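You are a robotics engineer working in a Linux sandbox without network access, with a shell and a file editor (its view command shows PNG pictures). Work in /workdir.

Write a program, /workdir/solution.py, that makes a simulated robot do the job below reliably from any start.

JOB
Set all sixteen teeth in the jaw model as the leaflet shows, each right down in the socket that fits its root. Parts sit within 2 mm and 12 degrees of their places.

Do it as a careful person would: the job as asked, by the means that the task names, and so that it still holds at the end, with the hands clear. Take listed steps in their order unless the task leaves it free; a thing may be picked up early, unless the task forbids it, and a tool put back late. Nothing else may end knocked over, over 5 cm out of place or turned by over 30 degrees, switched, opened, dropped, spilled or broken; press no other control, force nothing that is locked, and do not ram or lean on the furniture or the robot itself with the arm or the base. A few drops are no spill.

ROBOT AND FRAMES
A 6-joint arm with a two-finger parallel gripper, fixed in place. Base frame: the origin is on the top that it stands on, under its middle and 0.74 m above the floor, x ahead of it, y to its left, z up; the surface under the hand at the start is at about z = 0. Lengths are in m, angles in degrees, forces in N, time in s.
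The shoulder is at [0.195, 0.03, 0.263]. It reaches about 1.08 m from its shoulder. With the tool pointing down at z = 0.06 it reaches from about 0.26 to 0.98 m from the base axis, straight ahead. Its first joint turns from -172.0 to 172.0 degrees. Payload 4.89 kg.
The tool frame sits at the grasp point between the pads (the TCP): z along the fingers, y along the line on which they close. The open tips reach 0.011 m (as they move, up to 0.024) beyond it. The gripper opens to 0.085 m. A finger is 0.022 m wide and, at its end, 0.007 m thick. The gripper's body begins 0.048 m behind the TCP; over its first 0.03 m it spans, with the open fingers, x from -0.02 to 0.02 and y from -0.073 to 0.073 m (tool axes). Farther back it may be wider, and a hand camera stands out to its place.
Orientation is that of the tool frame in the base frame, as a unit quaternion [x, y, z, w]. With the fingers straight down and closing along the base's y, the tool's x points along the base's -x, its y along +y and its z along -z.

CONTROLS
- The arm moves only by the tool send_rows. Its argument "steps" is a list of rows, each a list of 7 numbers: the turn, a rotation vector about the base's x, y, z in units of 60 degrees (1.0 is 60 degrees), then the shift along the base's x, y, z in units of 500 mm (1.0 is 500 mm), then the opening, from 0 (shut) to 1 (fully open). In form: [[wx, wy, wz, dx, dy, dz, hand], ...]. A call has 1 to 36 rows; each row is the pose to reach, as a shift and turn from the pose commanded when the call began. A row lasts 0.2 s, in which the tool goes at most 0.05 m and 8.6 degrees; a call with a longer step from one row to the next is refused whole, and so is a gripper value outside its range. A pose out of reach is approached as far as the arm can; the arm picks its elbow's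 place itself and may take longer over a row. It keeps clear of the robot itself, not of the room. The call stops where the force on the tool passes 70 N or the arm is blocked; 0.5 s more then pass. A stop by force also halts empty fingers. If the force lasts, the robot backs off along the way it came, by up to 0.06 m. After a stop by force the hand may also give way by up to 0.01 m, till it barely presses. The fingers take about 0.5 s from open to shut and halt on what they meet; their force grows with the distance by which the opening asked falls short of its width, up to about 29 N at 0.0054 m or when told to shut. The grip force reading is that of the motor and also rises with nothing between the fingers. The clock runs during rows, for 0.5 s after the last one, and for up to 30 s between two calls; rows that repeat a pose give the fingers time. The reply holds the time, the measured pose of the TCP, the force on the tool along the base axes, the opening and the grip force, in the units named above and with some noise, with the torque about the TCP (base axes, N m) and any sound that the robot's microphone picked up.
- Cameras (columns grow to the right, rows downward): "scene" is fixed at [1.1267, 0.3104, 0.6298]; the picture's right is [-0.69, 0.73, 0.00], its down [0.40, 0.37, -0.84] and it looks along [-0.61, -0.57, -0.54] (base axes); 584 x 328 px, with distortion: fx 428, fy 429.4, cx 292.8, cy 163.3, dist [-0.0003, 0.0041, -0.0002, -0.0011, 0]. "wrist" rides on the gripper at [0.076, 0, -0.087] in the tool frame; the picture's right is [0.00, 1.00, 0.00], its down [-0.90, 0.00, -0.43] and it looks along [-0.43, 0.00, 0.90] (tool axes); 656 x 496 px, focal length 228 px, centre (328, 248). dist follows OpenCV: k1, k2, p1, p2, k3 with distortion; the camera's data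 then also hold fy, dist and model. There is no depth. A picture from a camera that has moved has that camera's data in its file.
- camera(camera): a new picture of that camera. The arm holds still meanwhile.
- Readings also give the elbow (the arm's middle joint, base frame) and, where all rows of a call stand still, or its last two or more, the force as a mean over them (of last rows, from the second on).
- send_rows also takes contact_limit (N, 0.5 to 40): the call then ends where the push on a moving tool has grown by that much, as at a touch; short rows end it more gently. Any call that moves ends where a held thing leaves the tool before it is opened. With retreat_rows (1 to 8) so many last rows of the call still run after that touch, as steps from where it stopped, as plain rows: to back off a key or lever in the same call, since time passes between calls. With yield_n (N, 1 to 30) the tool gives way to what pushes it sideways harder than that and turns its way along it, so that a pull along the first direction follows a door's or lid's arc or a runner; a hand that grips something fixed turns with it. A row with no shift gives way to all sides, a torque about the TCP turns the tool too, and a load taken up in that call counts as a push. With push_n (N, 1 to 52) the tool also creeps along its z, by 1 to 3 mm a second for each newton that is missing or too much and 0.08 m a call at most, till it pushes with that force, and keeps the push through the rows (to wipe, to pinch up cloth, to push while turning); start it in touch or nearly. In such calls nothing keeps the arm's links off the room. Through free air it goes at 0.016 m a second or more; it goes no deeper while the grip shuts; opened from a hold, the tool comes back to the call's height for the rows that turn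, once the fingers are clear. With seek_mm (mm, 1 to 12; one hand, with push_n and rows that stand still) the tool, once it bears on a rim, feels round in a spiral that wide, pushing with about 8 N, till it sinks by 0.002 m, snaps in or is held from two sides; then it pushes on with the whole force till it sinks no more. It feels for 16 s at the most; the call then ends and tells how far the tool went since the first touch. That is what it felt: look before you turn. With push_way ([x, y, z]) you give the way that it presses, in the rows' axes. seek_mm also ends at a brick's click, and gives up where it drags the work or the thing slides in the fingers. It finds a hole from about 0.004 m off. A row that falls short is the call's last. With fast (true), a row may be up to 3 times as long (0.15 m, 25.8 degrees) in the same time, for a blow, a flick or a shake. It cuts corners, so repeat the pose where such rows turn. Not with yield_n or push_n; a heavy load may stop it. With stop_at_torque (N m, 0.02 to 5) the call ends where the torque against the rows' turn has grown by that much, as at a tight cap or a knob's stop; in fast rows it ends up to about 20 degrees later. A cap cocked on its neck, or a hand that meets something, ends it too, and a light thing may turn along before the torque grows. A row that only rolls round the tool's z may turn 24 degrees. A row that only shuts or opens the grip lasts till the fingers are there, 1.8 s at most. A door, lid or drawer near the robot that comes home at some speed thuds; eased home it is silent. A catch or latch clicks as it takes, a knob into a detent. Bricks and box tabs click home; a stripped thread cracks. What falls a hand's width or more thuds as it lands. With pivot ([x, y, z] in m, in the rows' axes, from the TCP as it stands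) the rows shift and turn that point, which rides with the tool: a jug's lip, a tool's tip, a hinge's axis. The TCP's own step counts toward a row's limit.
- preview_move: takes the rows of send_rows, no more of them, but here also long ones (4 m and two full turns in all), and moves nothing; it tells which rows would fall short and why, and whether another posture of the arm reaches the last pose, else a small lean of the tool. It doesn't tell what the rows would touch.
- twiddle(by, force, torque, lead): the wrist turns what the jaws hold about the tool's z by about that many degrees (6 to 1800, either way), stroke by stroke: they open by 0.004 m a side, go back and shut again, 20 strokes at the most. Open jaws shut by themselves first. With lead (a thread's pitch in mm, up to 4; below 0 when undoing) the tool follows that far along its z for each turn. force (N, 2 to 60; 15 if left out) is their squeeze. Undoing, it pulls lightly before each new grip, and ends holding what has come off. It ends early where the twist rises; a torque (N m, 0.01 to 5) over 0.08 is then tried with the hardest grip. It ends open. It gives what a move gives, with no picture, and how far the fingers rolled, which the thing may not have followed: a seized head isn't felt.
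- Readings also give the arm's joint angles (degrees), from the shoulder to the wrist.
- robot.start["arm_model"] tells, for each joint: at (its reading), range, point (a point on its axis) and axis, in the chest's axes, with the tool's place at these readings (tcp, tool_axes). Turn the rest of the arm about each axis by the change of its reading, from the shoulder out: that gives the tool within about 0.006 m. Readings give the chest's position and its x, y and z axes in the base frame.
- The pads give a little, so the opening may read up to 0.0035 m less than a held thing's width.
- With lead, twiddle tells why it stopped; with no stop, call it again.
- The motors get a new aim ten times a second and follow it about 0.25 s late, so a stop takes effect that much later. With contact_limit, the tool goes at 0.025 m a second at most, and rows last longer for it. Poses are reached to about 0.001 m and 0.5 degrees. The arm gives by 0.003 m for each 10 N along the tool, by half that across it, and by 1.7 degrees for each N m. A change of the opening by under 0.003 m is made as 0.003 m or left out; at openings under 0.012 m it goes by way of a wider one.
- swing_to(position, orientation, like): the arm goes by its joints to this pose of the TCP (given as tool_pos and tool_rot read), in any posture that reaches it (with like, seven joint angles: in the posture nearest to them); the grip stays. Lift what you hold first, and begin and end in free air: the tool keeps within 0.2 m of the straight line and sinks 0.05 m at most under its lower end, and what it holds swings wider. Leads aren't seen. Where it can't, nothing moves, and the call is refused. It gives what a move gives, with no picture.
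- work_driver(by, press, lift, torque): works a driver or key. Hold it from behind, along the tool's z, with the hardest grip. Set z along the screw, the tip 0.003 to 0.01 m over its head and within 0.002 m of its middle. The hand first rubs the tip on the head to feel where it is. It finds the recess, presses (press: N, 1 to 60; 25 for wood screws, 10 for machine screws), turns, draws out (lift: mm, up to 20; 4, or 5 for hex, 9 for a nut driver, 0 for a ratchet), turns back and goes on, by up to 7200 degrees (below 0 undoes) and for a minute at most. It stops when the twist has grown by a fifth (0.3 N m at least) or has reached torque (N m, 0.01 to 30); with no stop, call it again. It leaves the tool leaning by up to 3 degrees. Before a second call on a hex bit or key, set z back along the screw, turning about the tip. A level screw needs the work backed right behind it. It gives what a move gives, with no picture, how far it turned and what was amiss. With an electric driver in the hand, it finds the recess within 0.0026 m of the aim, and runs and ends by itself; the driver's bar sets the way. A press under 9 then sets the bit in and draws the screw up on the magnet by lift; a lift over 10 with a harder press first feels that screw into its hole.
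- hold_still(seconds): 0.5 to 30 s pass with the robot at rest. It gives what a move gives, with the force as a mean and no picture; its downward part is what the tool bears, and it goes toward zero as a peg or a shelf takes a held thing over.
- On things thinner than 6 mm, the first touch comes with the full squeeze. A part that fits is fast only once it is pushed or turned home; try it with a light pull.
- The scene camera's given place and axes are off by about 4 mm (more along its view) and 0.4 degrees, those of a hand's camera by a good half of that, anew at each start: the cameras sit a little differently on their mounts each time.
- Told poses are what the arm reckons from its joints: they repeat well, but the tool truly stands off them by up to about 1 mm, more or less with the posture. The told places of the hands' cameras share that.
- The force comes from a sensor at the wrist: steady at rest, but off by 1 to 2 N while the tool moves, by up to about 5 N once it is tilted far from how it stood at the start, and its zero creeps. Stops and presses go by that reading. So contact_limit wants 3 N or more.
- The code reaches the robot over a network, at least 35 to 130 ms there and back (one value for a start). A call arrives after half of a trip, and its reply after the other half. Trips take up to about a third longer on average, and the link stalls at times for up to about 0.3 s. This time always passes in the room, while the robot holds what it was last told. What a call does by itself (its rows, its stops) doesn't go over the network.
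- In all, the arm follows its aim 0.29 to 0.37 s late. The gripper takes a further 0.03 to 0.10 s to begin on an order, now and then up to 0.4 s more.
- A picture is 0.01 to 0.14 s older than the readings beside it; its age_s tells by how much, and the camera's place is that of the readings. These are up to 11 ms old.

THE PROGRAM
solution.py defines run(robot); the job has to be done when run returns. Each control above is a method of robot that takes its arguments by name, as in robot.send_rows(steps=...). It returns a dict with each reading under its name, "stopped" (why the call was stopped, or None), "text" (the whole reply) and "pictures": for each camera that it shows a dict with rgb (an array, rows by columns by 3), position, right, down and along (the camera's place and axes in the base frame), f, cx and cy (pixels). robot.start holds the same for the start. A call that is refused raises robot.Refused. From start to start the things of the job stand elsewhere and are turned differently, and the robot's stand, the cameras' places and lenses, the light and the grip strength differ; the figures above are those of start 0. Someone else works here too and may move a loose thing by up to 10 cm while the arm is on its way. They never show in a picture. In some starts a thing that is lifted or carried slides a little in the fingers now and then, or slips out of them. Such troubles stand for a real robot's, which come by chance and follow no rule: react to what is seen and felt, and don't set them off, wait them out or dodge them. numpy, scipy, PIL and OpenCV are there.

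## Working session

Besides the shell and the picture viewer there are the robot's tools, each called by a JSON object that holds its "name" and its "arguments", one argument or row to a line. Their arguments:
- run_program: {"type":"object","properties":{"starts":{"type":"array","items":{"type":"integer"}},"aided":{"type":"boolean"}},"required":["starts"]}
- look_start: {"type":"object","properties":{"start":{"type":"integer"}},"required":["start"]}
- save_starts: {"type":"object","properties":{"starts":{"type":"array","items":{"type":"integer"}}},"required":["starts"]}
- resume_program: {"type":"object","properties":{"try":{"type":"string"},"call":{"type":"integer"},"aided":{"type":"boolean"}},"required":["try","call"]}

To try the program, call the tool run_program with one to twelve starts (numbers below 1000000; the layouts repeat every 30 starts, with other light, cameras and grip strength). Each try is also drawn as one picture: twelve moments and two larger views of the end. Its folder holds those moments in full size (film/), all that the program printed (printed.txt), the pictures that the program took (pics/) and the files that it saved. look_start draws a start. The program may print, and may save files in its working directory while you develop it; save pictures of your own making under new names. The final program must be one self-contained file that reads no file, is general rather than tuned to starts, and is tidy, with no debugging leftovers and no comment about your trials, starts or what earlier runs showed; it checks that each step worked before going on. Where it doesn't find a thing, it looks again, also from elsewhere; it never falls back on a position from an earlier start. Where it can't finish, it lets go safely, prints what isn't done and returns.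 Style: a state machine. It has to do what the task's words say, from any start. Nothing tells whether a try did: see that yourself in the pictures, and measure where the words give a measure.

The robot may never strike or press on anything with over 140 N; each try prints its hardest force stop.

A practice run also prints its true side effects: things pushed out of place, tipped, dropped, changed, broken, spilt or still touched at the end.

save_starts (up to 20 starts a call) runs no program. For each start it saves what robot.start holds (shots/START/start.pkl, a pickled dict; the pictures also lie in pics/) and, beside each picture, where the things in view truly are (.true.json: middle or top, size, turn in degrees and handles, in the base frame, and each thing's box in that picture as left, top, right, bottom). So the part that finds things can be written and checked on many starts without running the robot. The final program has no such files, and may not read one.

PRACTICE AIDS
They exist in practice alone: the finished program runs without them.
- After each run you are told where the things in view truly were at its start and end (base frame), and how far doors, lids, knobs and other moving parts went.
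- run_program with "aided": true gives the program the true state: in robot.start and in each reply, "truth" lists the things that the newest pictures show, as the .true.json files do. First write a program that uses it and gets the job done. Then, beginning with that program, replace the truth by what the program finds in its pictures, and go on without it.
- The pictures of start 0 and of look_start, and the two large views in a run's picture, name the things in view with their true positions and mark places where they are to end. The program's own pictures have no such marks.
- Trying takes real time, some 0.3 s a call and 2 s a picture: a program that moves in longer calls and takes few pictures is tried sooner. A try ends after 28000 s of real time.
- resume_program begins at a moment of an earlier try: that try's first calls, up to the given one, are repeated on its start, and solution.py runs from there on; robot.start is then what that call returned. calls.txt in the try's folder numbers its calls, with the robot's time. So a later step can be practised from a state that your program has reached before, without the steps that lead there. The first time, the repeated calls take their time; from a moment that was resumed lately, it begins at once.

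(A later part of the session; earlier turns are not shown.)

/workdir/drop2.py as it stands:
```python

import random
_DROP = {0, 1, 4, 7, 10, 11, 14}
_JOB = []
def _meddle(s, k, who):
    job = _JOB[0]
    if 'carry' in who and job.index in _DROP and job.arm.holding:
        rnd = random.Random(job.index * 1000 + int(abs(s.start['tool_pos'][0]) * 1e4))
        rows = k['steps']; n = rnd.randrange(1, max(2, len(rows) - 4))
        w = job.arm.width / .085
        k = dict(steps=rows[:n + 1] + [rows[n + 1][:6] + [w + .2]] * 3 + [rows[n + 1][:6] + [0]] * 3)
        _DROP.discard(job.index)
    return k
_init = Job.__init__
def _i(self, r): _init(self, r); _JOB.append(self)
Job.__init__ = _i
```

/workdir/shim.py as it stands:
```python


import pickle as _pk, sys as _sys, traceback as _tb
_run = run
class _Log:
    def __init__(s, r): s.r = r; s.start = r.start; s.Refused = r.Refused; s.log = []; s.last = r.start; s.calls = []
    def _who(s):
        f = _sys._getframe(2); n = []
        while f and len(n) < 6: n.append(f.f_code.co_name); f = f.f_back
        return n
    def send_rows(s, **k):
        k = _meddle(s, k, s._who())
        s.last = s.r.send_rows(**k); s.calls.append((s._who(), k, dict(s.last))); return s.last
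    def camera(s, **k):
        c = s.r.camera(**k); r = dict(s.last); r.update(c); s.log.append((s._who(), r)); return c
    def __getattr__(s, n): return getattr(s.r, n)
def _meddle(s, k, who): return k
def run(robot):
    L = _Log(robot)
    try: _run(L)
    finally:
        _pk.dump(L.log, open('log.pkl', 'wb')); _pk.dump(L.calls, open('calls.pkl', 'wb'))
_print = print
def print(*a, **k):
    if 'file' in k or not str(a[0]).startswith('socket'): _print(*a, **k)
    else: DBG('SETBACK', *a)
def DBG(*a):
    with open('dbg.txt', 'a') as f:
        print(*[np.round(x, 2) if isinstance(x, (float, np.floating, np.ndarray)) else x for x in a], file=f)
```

```bash
cd /workdir && ls && wc -l vis.py arm.py job.py shim.py drop2.py
```

```text
aided_base.py
arm.py
cal_jaw.py
cal_roots.py
cal_teeth.py
cands.pkl
data.py
dbg.py
dev2.py
devlib.py
drop2.py
dropdata.py
drops.py
fitjaw.py
geo.py
job.py
job0.py
job_v2b.py
mont.py
pics
rdbg.py
rec.py
runs
sb.py
shim.py
shots
solution.py
start0
t1.py
t10.py
t11.py
t12.py
t13.py
t14.py
t15.py
t16.py
t17.py
t18.py
t19.py
t2.py
t20.py
t21.py
t3.py
t4.py
t5.py
t6.py
t7.py
t8.py
t9.py
v
v1_working.py
v2_working.py
vis.py
vis_v2b.py
  473 vis.py
   72 arm.py
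  480 job.py
   29 shim.py
   16 drop2.py
 1070 total
```

```bash
cd /workdir && cat arm.py
```

```text
class Slipped(Exception):
    """The tooth has left the fingers."""


class Arm:
    """Moves the hand, whose frame is the tool's, turned so that z is up when the fingers point down."""

    def __init__(self, robot):
        self.robot = robot
        self.reading = robot.start
        self.opening = FULL_OPENING
        self.holding = False

    @property
    def pose(self):
        pose = pose_of(self.reading["tool_pos"])
        pose[:3, :3] = Rotation.from_quat(self.reading["tool_rot"]).as_matrix() * (-1, 1, -1)
        return pose

    @property
    def width(self):
        return self.reading["grip_width"]

    def easy_yaw(self, place):
        """The hand's yaw at a place with the last joint in the middle of its range."""
        here = self.reading["tool_pos"]
        swing = np.degrees(np.arctan2(place[1], place[0]) - np.arctan2(here[1], here[0]))
        return self.reading["joint angles"][0] + wrapped(swing)

    def coordinates(self, pose):
        yaw, pitch, roll = Rotation.from_matrix(pose[:3, :3]).as_euler("ZYX", degrees=True)
        easy = self.easy_yaw(pose[:3, 3])
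        return np.r_[pose[:3, 3], easy + wrapped(yaw - easy), pitch, roll]

    def go(self, *poses, pace=0.045, hold=2, **limits):
        """Move through the poses at `pace` metres a row; tells whether the hand got there."""
        path = [self.coordinates(self.pose)]
        for pose in poses:
            start, end = path[-1], self.coordinates(pose)
            count = max(np.linalg.norm((end - start)[:3]) / pace, np.abs(end - start)[3:].sum() / 7.5)
            path.extend(np.linspace(start, end, int(count) + 2)[1:])
        path = path[1:] + path[-1:] * hold
        for first in range(0, len(path), 22):
            now = self.pose
            steps = [pose_of(point[:3], *point[3:]) for point in path[first:first + 22]]
            self.send([np.r_[Rotation.from_matrix(step[:3, :3] @ now[:3, :3].T).as_rotvec(degrees=True) / 60,
                             (step - now)[:3, 3] / 0.5] for step in steps], **limits)
            if self.reading["stopped"] or distance(self.pose, steps[-1]) > 0.02:
                return False
        return distance(self.pose, poses[-1]) < 3 * MM

    def touch_down(self, pose, force):
        """Feel down toward a pose; returns the hand's height at the touch, infinite if there was none."""
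        self.go(pose, pace=5 * MM, hold=1, contact_limit=force)
        return self.pose[2, 3] if self.reading["stopped"] else np.inf

    def let_go(self):
        self.holding = False
        self.grip(self.width + 6 * MM)

    def grip(self, opening):
        self.opening = opening
        self.send([np.zeros(6)])

    def send(self, rows, **limits):
        hand = min(self.opening / FULL_OPENING, 1.0)
        self.reading = self.robot.send_rows(steps=[[*map(float, row), float(hand)] for row in rows], **limits)
        if self.holding and self.width < 3 * MM:
            self.holding = False
            raise Slipped
```

```bash
cd /workdir && cat job.py
```

```text
GUM_HEIGHT = 0.065
RACK_DROP = 0.020
HIGH = 0.36
CARRY = 0.105
HOVER = 0.043
UPRIGHT_REACH = 0.865
PATIENCE = 8
GRIP_WIDTHS = {"wisdom": 0.0265, "molar": 0.0305, "premolar": 0.0243, "canine": 0.0218, "incisor": 0.0169}
JAW_VIEWS = [pose_of((0, 0, 0.135), -90), pose_of((-0.027, 0, 0.075), -180), pose_of((0, -0.072, 0.075), -90, -20),
             pose_of((0, 0.018, 0.075), -90), pose_of((0.023, 0, 0.075), 0)]


@dataclass(eq=False)
class Hole:
    """A place where a tooth stands or stood; the pose is that of its neck."""
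    kind: str
    pose: np.ndarray
    full: bool = True


class Job:
    """The state machine: each state is a method that returns the next one.

    A tooth goes by choose, pick, carry, aim, insert and, if it needs it, press.
    A fallen one goes by search, fetch, turn_up and put_back, and is then picked anew.
    """

    def __init__(self, robot):
        self.robot = robot
        self.arm = Arm(robot)
        self.shoulder = np.array(robot.start["arm_model"]["point"][0][:2])
        self.mount = np.zeros(6)
        self.references = [(self.arm.pose, "scene", View(robot.start["pictures"]["scene"]))]
        self.jaw = None
        self.jaw_met = None
        self.just_surveyed = False
        self.rack_yaw = None
        self.holes = []
        self.seated = set()
        self.doubted = []
        self.inspected = False
        self.setbacks = Counter()
        self.index = 0
        self.hole = None
        self.tooth = None
        self.in_hand = None

    def run(self):
        state = self.find_jaw
        while state:
            DBG('state', state.__name__, self.index, self.arm.reading['time'])
            try:
                state = state()
            except Slipped:
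                self.setback("the tooth slipped out of the fingers")
                state = self.search
            except self.robot.Refused as refusal:
                self.setback(f"a move was refused: {refusal}")
                state = self.finish if self.patient else None
        missing = [f"{k + 1} ({SOCKETS[k].kind})" for k in range(len(SOCKETS)) if k not in self.seated]
        print("not done: sockets " + ", ".join(missing) if missing else "all sixteen teeth are set")

    # What is known

    @property
    def kind(self):
        return SOCKETS[self.index].kind

    @property
    def seat(self):
        return self.jaw @ SOCKETS[self.index].frame

    @property
    def patient(self):
        return self.setbacks[self.index] < PATIENCE

    @property
    def clearing(self):
        """A pose on the bare table before the jaw, where a lying tooth can be taken from its crown's end."""
        return at_height(self.jaw @ pose_of((0, 0.225, 0), 15), 0)

    def setback(self, what):
        self.setbacks[self.index] += 1
        print(f"socket {self.index + 1} ({self.kind}): {what}")

    def crowns(self, full=True):
        """The crowns in the jaw and those that stand in the racks, or else have left them."""
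        return ([carried(self.jaw @ SOCKETS[k].frame, CROWN_POINTS[SOCKETS[k].kind]) for k in self.seated]
                + [carried(hole.pose, CROWN_POINTS[hole.kind]) for hole in self.holes if hole.full == full])

    def ground(self, middle, half, cell):
        """The relief of the board, the racks, the jaw and the standing teeth."""
        board = [slab(raised(self.jaw, PLATE_FOOT * MM), 0.35, 0.135), carried(self.jaw, PLATE_POINTS)]
        gum = [slab(self.jaw @ socket.frame, 0.018, 0.02) for socket in SOCKETS]
        racks = [np.vstack([slab(other.pose, 0.03, 0.027) for other in self.holes
                            if distance(other.pose, hole.pose) < 0.23]) for hole in self.holes]
        return relief(board + gum + racks + self.crowns(), middle, half, cell)

    # Looking and moving

    def look(self, camera="wrist"):
        picture = self.robot.camera(camera=camera)["pictures"][camera]
        return View(picture, self.mount, FINGER_ROW) if camera == "wrist" else View(picture)

    def travel(self, pose, rise=CARRY):
        """Go to a pose by way of a safe height; tells whether the hand got there."""
        here, safe = self.arm.pose, HIGH if self.jaw is None else self.jaw[2, 3] + rise
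        return self.arm.go(at_height(here, max(safe, here[2, 3])), at_height(pose, max(safe, pose[2, 3])), pose)

    def look_from(self, pose):
        outward = pose[:2, 3] - self.shoulder
        excess = max(np.linalg.norm(outward) - UPRIGHT_REACH + 0.3 * max(pose[2, 3] - 0.15, 0), 0)
        self.travel(pose_of((*(-excess * unit(outward)), 0)) @ pose)
        return self.look()

    def look_round_jaw(self):
        self.travel(self.jaw @ JAW_VIEWS[0])
        views = [self.look()]
        for spot in JAW_VIEWS[1:]:
            self.arm.go(self.jaw @ spot)
            views.append(self.look())
        return views

    def look_round(self, place):
        """Close views of a place from four sides, taken from clear of the leaflet."""
        x, y, _ = carried(np.linalg.inv(self.jaw), place)
        return [self.look_from(self.jaw @ pose_of((x + right, max(y + front, -0.14), 0.085), yaw))
                for right, front, yaw in ((0.02, 0, 0), (0, 0, -90), (0, -0.11, -90), (-0.02, 0, -180))]

    def overview(self, guess, aside=0.0):
        return self.look_from(at_height(guess @ pose_of((aside, 0, 0), -90), HIGH))

    def handy(self, pose):
        return facing(pose, self.arm.easy_yaw(pose[:3, 3]))

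    def grasp_for(self, tooth):
        """The hand's pose that takes an upright tooth across its width; it leans out to far ones."""
        lean = 12 if np.linalg.norm(tooth[:2, 3] - self.shoulder) > UPRIGHT_REACH + 0.01 else 0
        return tooth @ pose_of((0, 0, 0.010 if lean else 0.009), 0, -lean) @ pose_of((0, 0, 0.018))

    def sight_jaw(self, guess):
        """Look down on a guess of the jaw's pose, and take over the pose that is seen there."""
        view = self.overview(guess)
        _, rough = find_arch(view, guess[:3, 3], 0.25, 4 * MM, range(-180, 180, 4))
        seeds = [guess] + [rough @ pose_of((0, y, 0), yaw) for y in (-6 * MM, 0, 6 * MM) for yaw in (-6, 0, 6)]
        jaw, met = best_fit([view], jaw_outline(self.seated), seeds, (8, 8, 0, 0, 0, 4), (5, 4, 3, 2))
        DBG('sight', met)
        if met > 0.5:
            self.jaw = jaw
        return met > 0.5

    def jaw_guesses(self):
        if self.jaw is not None:
            yield self.jaw
        for bearing in (None, 0, -40, -80, -40, 0, 40, 80):
            if bearing is None:
                view = self.look("scene")
            else:
                view = self.look_from(pose_of((0, 0, 0), bearing) @ pose_of((0.55, 0, HIGH)))
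            score, guess = find_arch(view, GUM_HEIGHT * UP, 1.1, 6 * MM, range(-180, 180, 10))
            if score > 0.25:
                yield guess

    def tooth_guesses(self):
        """Where a lost tooth may be: where it was last seen, or where earlier pictures differ from new ones."""
        if self.tooth is not None:
            yield carried(self.tooth, (0, 0, 0.008))
        places = self.ground(self.jaw[:3, 3], 0.5, 2 * MM) + 0.010 * UP
        for pose, camera, before in self.references:
            self.travel(pose)
            yield from changes(before, self.look(camera), places, self.crowns(full=False))

    def measure_held(self, view):
        """Correct the tooth's pose in the hand where it has slid."""
        expected = self.arm.pose @ self.in_hand
        view.last_row = view.rgb.shape[0]
        tooth, met = fit([view], tooth_outline(self.kind, held=True), expected, (1.5, 0.7, 1.5, 3, 4, 0),
                         (8, 6, 4, 3, 2, 2))
        tip = (0, 0, ROOTS[self.kind][-1][0] * MM)
        shift = np.linalg.norm(carried(tooth, tip) - carried(expected, tip))
        DBG('held', met, shift * 1000)
        if met > 0.45 and 1.2 * MM < shift < 12 * MM:
            self.in_hand = np.linalg.inv(self.arm.pose) @ tooth

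    def take(self, tooth, grasp, opening):
        """Come down round a lying tooth, grip it and lift it; tells whether that worked."""
        arm = self.arm
        arm.opening = opening
        if not self.travel(raised(grasp, HOVER)):
            return False
        arm.touch_down(grasp, 5)
        DBG('take', distance(arm.pose, grasp) * 1000, arm.reading['stopped'])
        if distance(arm.pose, grasp) > 4 * MM:
            return False
        self.in_hand = np.linalg.inv(arm.pose) @ tooth
        arm.grip(0)
        DBG('took', arm.width * 1000)
        arm.holding = arm.width > 3 * MM
        arm.go(raised(grasp, HOVER), pace=0.015, hold=0)
        return arm.holding

    def lay_down(self, yaw=0, pitch=0):
        """Feel the held tooth down onto the clearing and let it go."""
        hand = self.clearing @ pose_of((0, 0, 0.075), yaw, pitch)
        self.travel(hand)
        self.arm.touch_down(at_height(hand, 0.01), 4)
        self.tooth = self.arm.pose @ self.in_hand
        self.arm.let_go()
        self.arm.go(hand, pace=0.015, hold=0)

    def lower_into(self, hole, share):
        """Lower the held tooth into a hole; returns how high its neck stood when it bore.

        It is let go if that share of its root is in, and lifted out again if not.
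        """
        arm = self.arm
        home = hole @ np.linalg.inv(self.in_hand)
        arm.go(raised(home, HOVER - 4 * MM))
        gap = arm.touch_down(raised(home, -8 * MM), 4) - home[2, 3]
        DBG('lower', 0, 0, gap * 1000)
        if gap < (share - 1) * ROOTS[self.kind][-1][0] * MM:
            arm.let_go()
            self.tooth = hole
        else:
            arm.go(raised(home, HOVER), pace=0.015)
        return gap

    # States: finding the things

    def find_jaw(self):
        if any(self.sight_jaw(guess) for guess in self.jaw_guesses()):
            return self.survey_jaw
        print("the jaw model was not found")
        return self.finish

    def survey_jaw(self):
        """Fit the jaw to views from all round; the first time, the camera's mount as well."""
        first = self.jaw_met is None
        self.jaw, self.jaw_met = fit(self.look_round_jaw(), jaw_outline(self.seated), self.jaw,
                                     (20, 20, 20 * first, 0, 0, 5), (10, 8, 6, 5, 4, 3, 2, 2),
                                     (3, 3, 4, 0.3, 0.3, 0.3) if first else None)
        self.just_surveyed = True
        DBG('jaw', self.jaw_met, self.jaw[:3, 3] * 1000, yaw_of(self.jaw))
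        return self.choose

    def find_teeth(self):
        """Spot the standing teeth from high up, then tell their kinds from near by, rack by rack."""
        self.arm.opening = FULL_OPENING
        view = self.overview(self.jaw, 0.08 * (0, 1, -1)[self.setbacks[self.index] % 3])
        top = self.jaw[2, 3] - RACK_DROP
        spots = [spot for spot in bright_spots(view, np.r_[self.jaw[:2, 3], top + 0.012], 0.45)
                 if not on_plate(self.jaw, spot)]
        if not self.holes:
            self.references[:-1] = [(self.arm.pose, "wrist", view)]
            self.rack_yaw = row_yaw(spots) if len(spots) > 4 else yaw_of(self.jaw)
        while spots:
            near = [np.linalg.norm(spot - spots[0]) < 0.23 for spot in spots]
            group = [spot for spot, is_near in zip(spots, near) if is_near]
            spots = [spot for spot, is_near in zip(spots, near) if not is_near]
            middle = self.handy(pose_of((*np.mean(group, axis=0)[:2], top), self.rack_yaw))
            views = [self.look_from(middle @ pose_of((0.04, y, 0.115))) for y in (-0.04, 0.04)]
            for spot in group:
                met, kind, pose = identify(views, pose_of((*spot[:2], top), self.rack_yaw))
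                DBG('tooth', met, kind, pose[:3, 3] * 1000, self.rack_yaw)
                if met > 0.5:
                    self.holes = [hole for hole in self.holes if distance(hole.pose, pose) > 0.02]
                    self.holes.append(Hole(kind, at_height(pose, top)))
        if any(hole.full and hole.kind == self.kind for hole in self.holes):
            return self.choose
        self.setback("no such tooth stands in the racks")
        return self.search

    # States: setting a tooth

    def choose(self):
        """Take the next socket in the leaflet's order and the nearest tooth for it."""
        if self.arm.holding:
            return self.carry
        if self.doubted:
            self.index = self.doubted.pop(0)
            return self.press
        waiting = [k for k in range(len(SOCKETS)) if k not in self.seated and self.setbacks[k] < PATIENCE]
        if not waiting:
            return self.finish if self.inspected else self.inspect
        self.index = waiting[0]
        holes = [hole for hole in self.holes if hole.full and hole.kind == self.kind]
        if not holes:
            return self.find_teeth
        self.hole = min(holes, key=lambda hole: distance(hole.pose, self.seat))
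        return self.pick

    def pick(self):
        """Look at the standing tooth from close by, grip its crown and draw it out."""
        arm, hole = self.arm, self.hole
        self.just_surveyed = False
        arm.opening = GRIP_WIDTHS[hole.kind] + 16 * MM
        self.travel(raised(self.grasp_for(self.handy(hole.pose)), HOVER))
        tooth, met = fit([self.look()], crown_outline(hole.kind), self.handy(hole.pose), (1.5, 1.5, 0, 0, 0, 0),
                         (6, 4, 3, 2))
        DBG('pick', self.index, met, (tooth - hole.pose)[:2, 3] * 1000)
        hole.full = False
        grasp = self.grasp_for(tooth)
        if met < 0.4 or not arm.go(grasp, pace=0.01, contact_limit=8):
            self.setback("the tooth is not where it was seen")
            for other in self.holes:
                other.full = False
            return self.find_jaw
        arm.grip(0)
        kind = min(GRIP_WIDTHS, key=lambda other: abs(GRIP_WIDTHS[other] - arm.width))
        DBG('grip', arm.width * 1000)
        if kind != hole.kind or arm.width < 12 * MM:
            hole.kind, hole.full = kind, arm.width > 12 * MM
            arm.grip(GRIP_WIDTHS[kind] + 16 * MM)
            self.setback("the grip has the wrong width")
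            return self.choose
        self.tooth = hole.pose = tooth
        self.in_hand = np.linalg.inv(grasp) @ tooth
        arm.holding = True
        arm.go(raised(grasp, 0.038), pace=0.015, hold=0)
        return self.carry

    def carry(self):
        """Bring the tooth over its socket."""
        easy = self.arm.easy_yaw(self.seat[:3, 3])
        least_turn = easy + np.clip(wrapped(yaw_of(self.hole.pose) - easy), -70, 70)
        if self.travel(raised(facing(self.seat, least_turn) @ np.linalg.inv(self.in_hand), HOVER)):
            return self.aim
        self.setback("the hand did not get to the socket")
        return self.put_back

    def aim(self):
        """See that the jaw is still there, and how the tooth sits in the fingers."""
        view = self.look()
        jaw, met = fit([view], jaw_outline(self.seated), self.jaw, (2, 2, 0, 0, 0, 1), (6, 4, 3, 2))
        DBG('aim', met, (jaw - self.jaw)[:2, 3] * 1000)
        if met >= 0.4 * self.jaw_met and distance(jaw @ SOCKETS[self.index].frame, self.seat) < 2.5 * MM:
            self.jaw = jaw
        elif not self.just_surveyed:
            self.setback("the jaw is not where it was seen")
            return self.find_jaw
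        self.measure_held(view)
        return self.insert

    def insert(self):
        gap = self.lower_into(facing(self.seat, yaw_of(self.arm.pose)), 0.5)
        if self.arm.holding:
            self.setback("the root did not go in")
            return self.put_back if self.just_surveyed else self.find_jaw
        self.seated.add(self.index)
        self.inspected = False
        return self.press if gap > 2 * MM else self.choose

    def press(self):
        """Press a crown home with the shut fingertips, which also tells how high it stands."""
        home = raised(self.handy(self.seat), CROWNS[self.kind][-1][0] * MM + FINGER_LENGTH)
        self.travel(raised(home, 0.028), 0.08)
        self.arm.grip(0)
        height = self.arm.touch_down(raised(home, -6 * MM), 8) - home[2, 3]
        DBG('press', self.kind, 0, 0, height * 1000, 0, 0, 0)
        self.arm.go(raised(home, 0.028), hold=0)
        if abs(height) < 1.8 * MM:
            return self.choose
        self.seated.discard(self.index)
        if not 0 < height < 0.02:
            self.setback("the tooth is gone")
            return self.search
        self.setback("the tooth stands proud")
        # A wisdom tooth's root is so nearly square that it may have gone in a quarter turned.
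        self.hole = Hole(self.kind, self.seat @ pose_of(height * UP, 90 if self.kind == "wisdom" else 0))
        return self.pick if self.patient else self.choose

    def put_back(self):
        """Stand the held tooth in a rack again, from where it can be gripped anew."""
        holes = [hole for hole in self.holes if hole.kind == self.kind and not hole.full]
        for hole in sorted(holes, key=lambda hole: np.linalg.norm(hole.pose[:2, 3])):
            guess = facing(hole.pose, self.arm.easy_yaw(hole.pose[:3, 3]) + yaw_of(self.in_hand))
            if not self.travel(raised(guess @ np.linalg.inv(self.in_hand), HOVER + 5 * MM)):
                continue
            view = self.look()
            mouth, met = find_mouth(view, self.kind, guess)
            DBG('mouth', met, (mouth - guess)[:2, 3] * 1000)
            if met > 0.65:
                hole.pose = mouth
                self.measure_held(view)
                self.lower_into(mouth, 0.33)
            if not self.arm.holding:
                return self.search
        self.setback("the root did not go into the rack")
        self.lay_down()
        return self.search

    # States: getting back a fallen tooth

    def search(self):
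        """Find the loose tooth, be it upright in a hole or a socket, or lying somewhere."""
        self.arm.opening = FULL_OPENING
        empty = [self.jaw @ socket.frame for k, socket in enumerate(SOCKETS) if k not in self.seated]
        empty += [hole.pose for hole in self.holes if not hole.full]
        for place in self.tooth_guesses() if self.patient else []:
            views = self.look_round(place)
            standing = [find_standing(views, self.kind, hole) for hole in empty
                        if np.linalg.norm((hole[:3, 3] - place)[:2]) < 0.025]
            tooth, met = max([find_lying(views, self.kind, place, self.crowns())]
                             + [match for match in standing if match[1] > 0.75], key=lambda match: match[1])
            DBG('lying', place * 1000, met, *([tooth[:3, 3] * 1000, heading_of(tooth), np.degrees(np.arccos(min(tooth[2, 2], 1))), tooth[2, :2], yaw_of(tooth)] if met else []), [round(float(m), 2) for _, m in standing])
            if met > 0.55:
                self.tooth = tooth
                return self.sort_out
        self.setback("the tooth was not found")
        return self.choose

    def sort_out(self):
        """Decide by the found tooth's pose how to go on."""
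        tooth, clearing = self.tooth, self.clearing
        if distance(tooth, self.seat) < MM:
            self.seated.add(self.index)
            self.inspected = False
            return self.press
        if tooth[2, 2] > 0.6:
            self.hole = Hole(self.kind, tooth)
            return self.pick
        in_line = tooth[2, 2] > -0.6 and abs(wrapped(heading_of(tooth) - yaw_of(clearing))) < 25
        return self.turn_up if in_line and distance(tooth, clearing) < 0.035 else self.fetch

    def fetch(self):
        """Take the fallen tooth from above where the fingers find room, and lay it on the clearing."""
        self.setback("the tooth has fallen over")
        tooth, margin = self.tooth, MM * self.setbacks[self.index]
        ground = self.ground(tooth[:3, 3], 0.12, MM)
        tips, opening = min(grips_from_above(self.kind, tooth),
                            key=lambda grip: max(intrusion(ground, grip[0], grip[1] + 2 * margin), 3 * MM))
        grasp = facing(raised(tips, finger_length(opening)), yaw_of(self.jaw) - 90)
        DBG('fetch', wrapped(yaw_of(tips) - heading_of(tooth)), opening * 1000, intrusion(ground, tips, opening + 2 * margin) * 1000, tips[:3, 3] * 1000)
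        if self.take(tooth, grasp, opening):
            on_its_cusps = tooth[2, 2] < -0.6
            self.lay_down(*((180, 50) if on_its_cusps else (yaw_of(grasp) - heading_of(tooth), 0)))
        return self.search

    def turn_up(self):
        """Grip the tooth on the clearing from its crown's end, so that it can be stood upright."""
        tooth = self.tooth
        tips = np.maximum(carried(tooth, (0, 0, 4 * MM)), (-np.inf, -np.inf, 0.011))
        grasp = pose_of(tips, heading_of(tooth), 60) @ pose_of(FINGER_LENGTH * UP)
        if self.take(tooth, grasp, GRIP_WIDTHS[self.kind] + 16 * MM):
            return self.put_back
        self.setback("the lying tooth was not gripped")
        return self.fetch

    # States: ending

    def inspect(self):
        """Look at every tooth in the jaw; those that aren't seen to sit right down are to be felt."""
        self.arm.opening = FULL_OPENING
        views = self.look_round_jaw()
        jaw, met = fit(views, jaw_outline(self.seated), self.jaw, (2, 2, 0, 0, 0, 1), (6, 4, 3, 2))
        DBG('final', met)
        if met < 0.4 * self.jaw_met and self.patient:
            self.setback("the jaw is not where it was seen")
            return self.find_jaw
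        self.jaw, self.inspected = jaw, True
        for index in sorted(self.seated):
            tooth, met = fit(views, seated_outline(jaw, index, self.seated), jaw @ SOCKETS[index].frame,
                             (0.5, 0.5, 4, 0, 0, 0), (6, 4, 3, 2))
            DBG('inspect', index, met, (tooth - jaw)[2, 3] * 1000)
            if met < 0.55 or (tooth - jaw)[2, 3] > 1.5 * MM:
                self.doubted.append(index)
        return self.choose

    def finish(self):
        """Lay down what is still held, and take the hand clear."""
        if self.arm.holding:
            self.lay_down()
        if self.jaw is not None:
            self.travel(at_height(self.jaw @ JAW_VIEWS[0], HIGH))


def run(robot):
    Job(robot).run()
```

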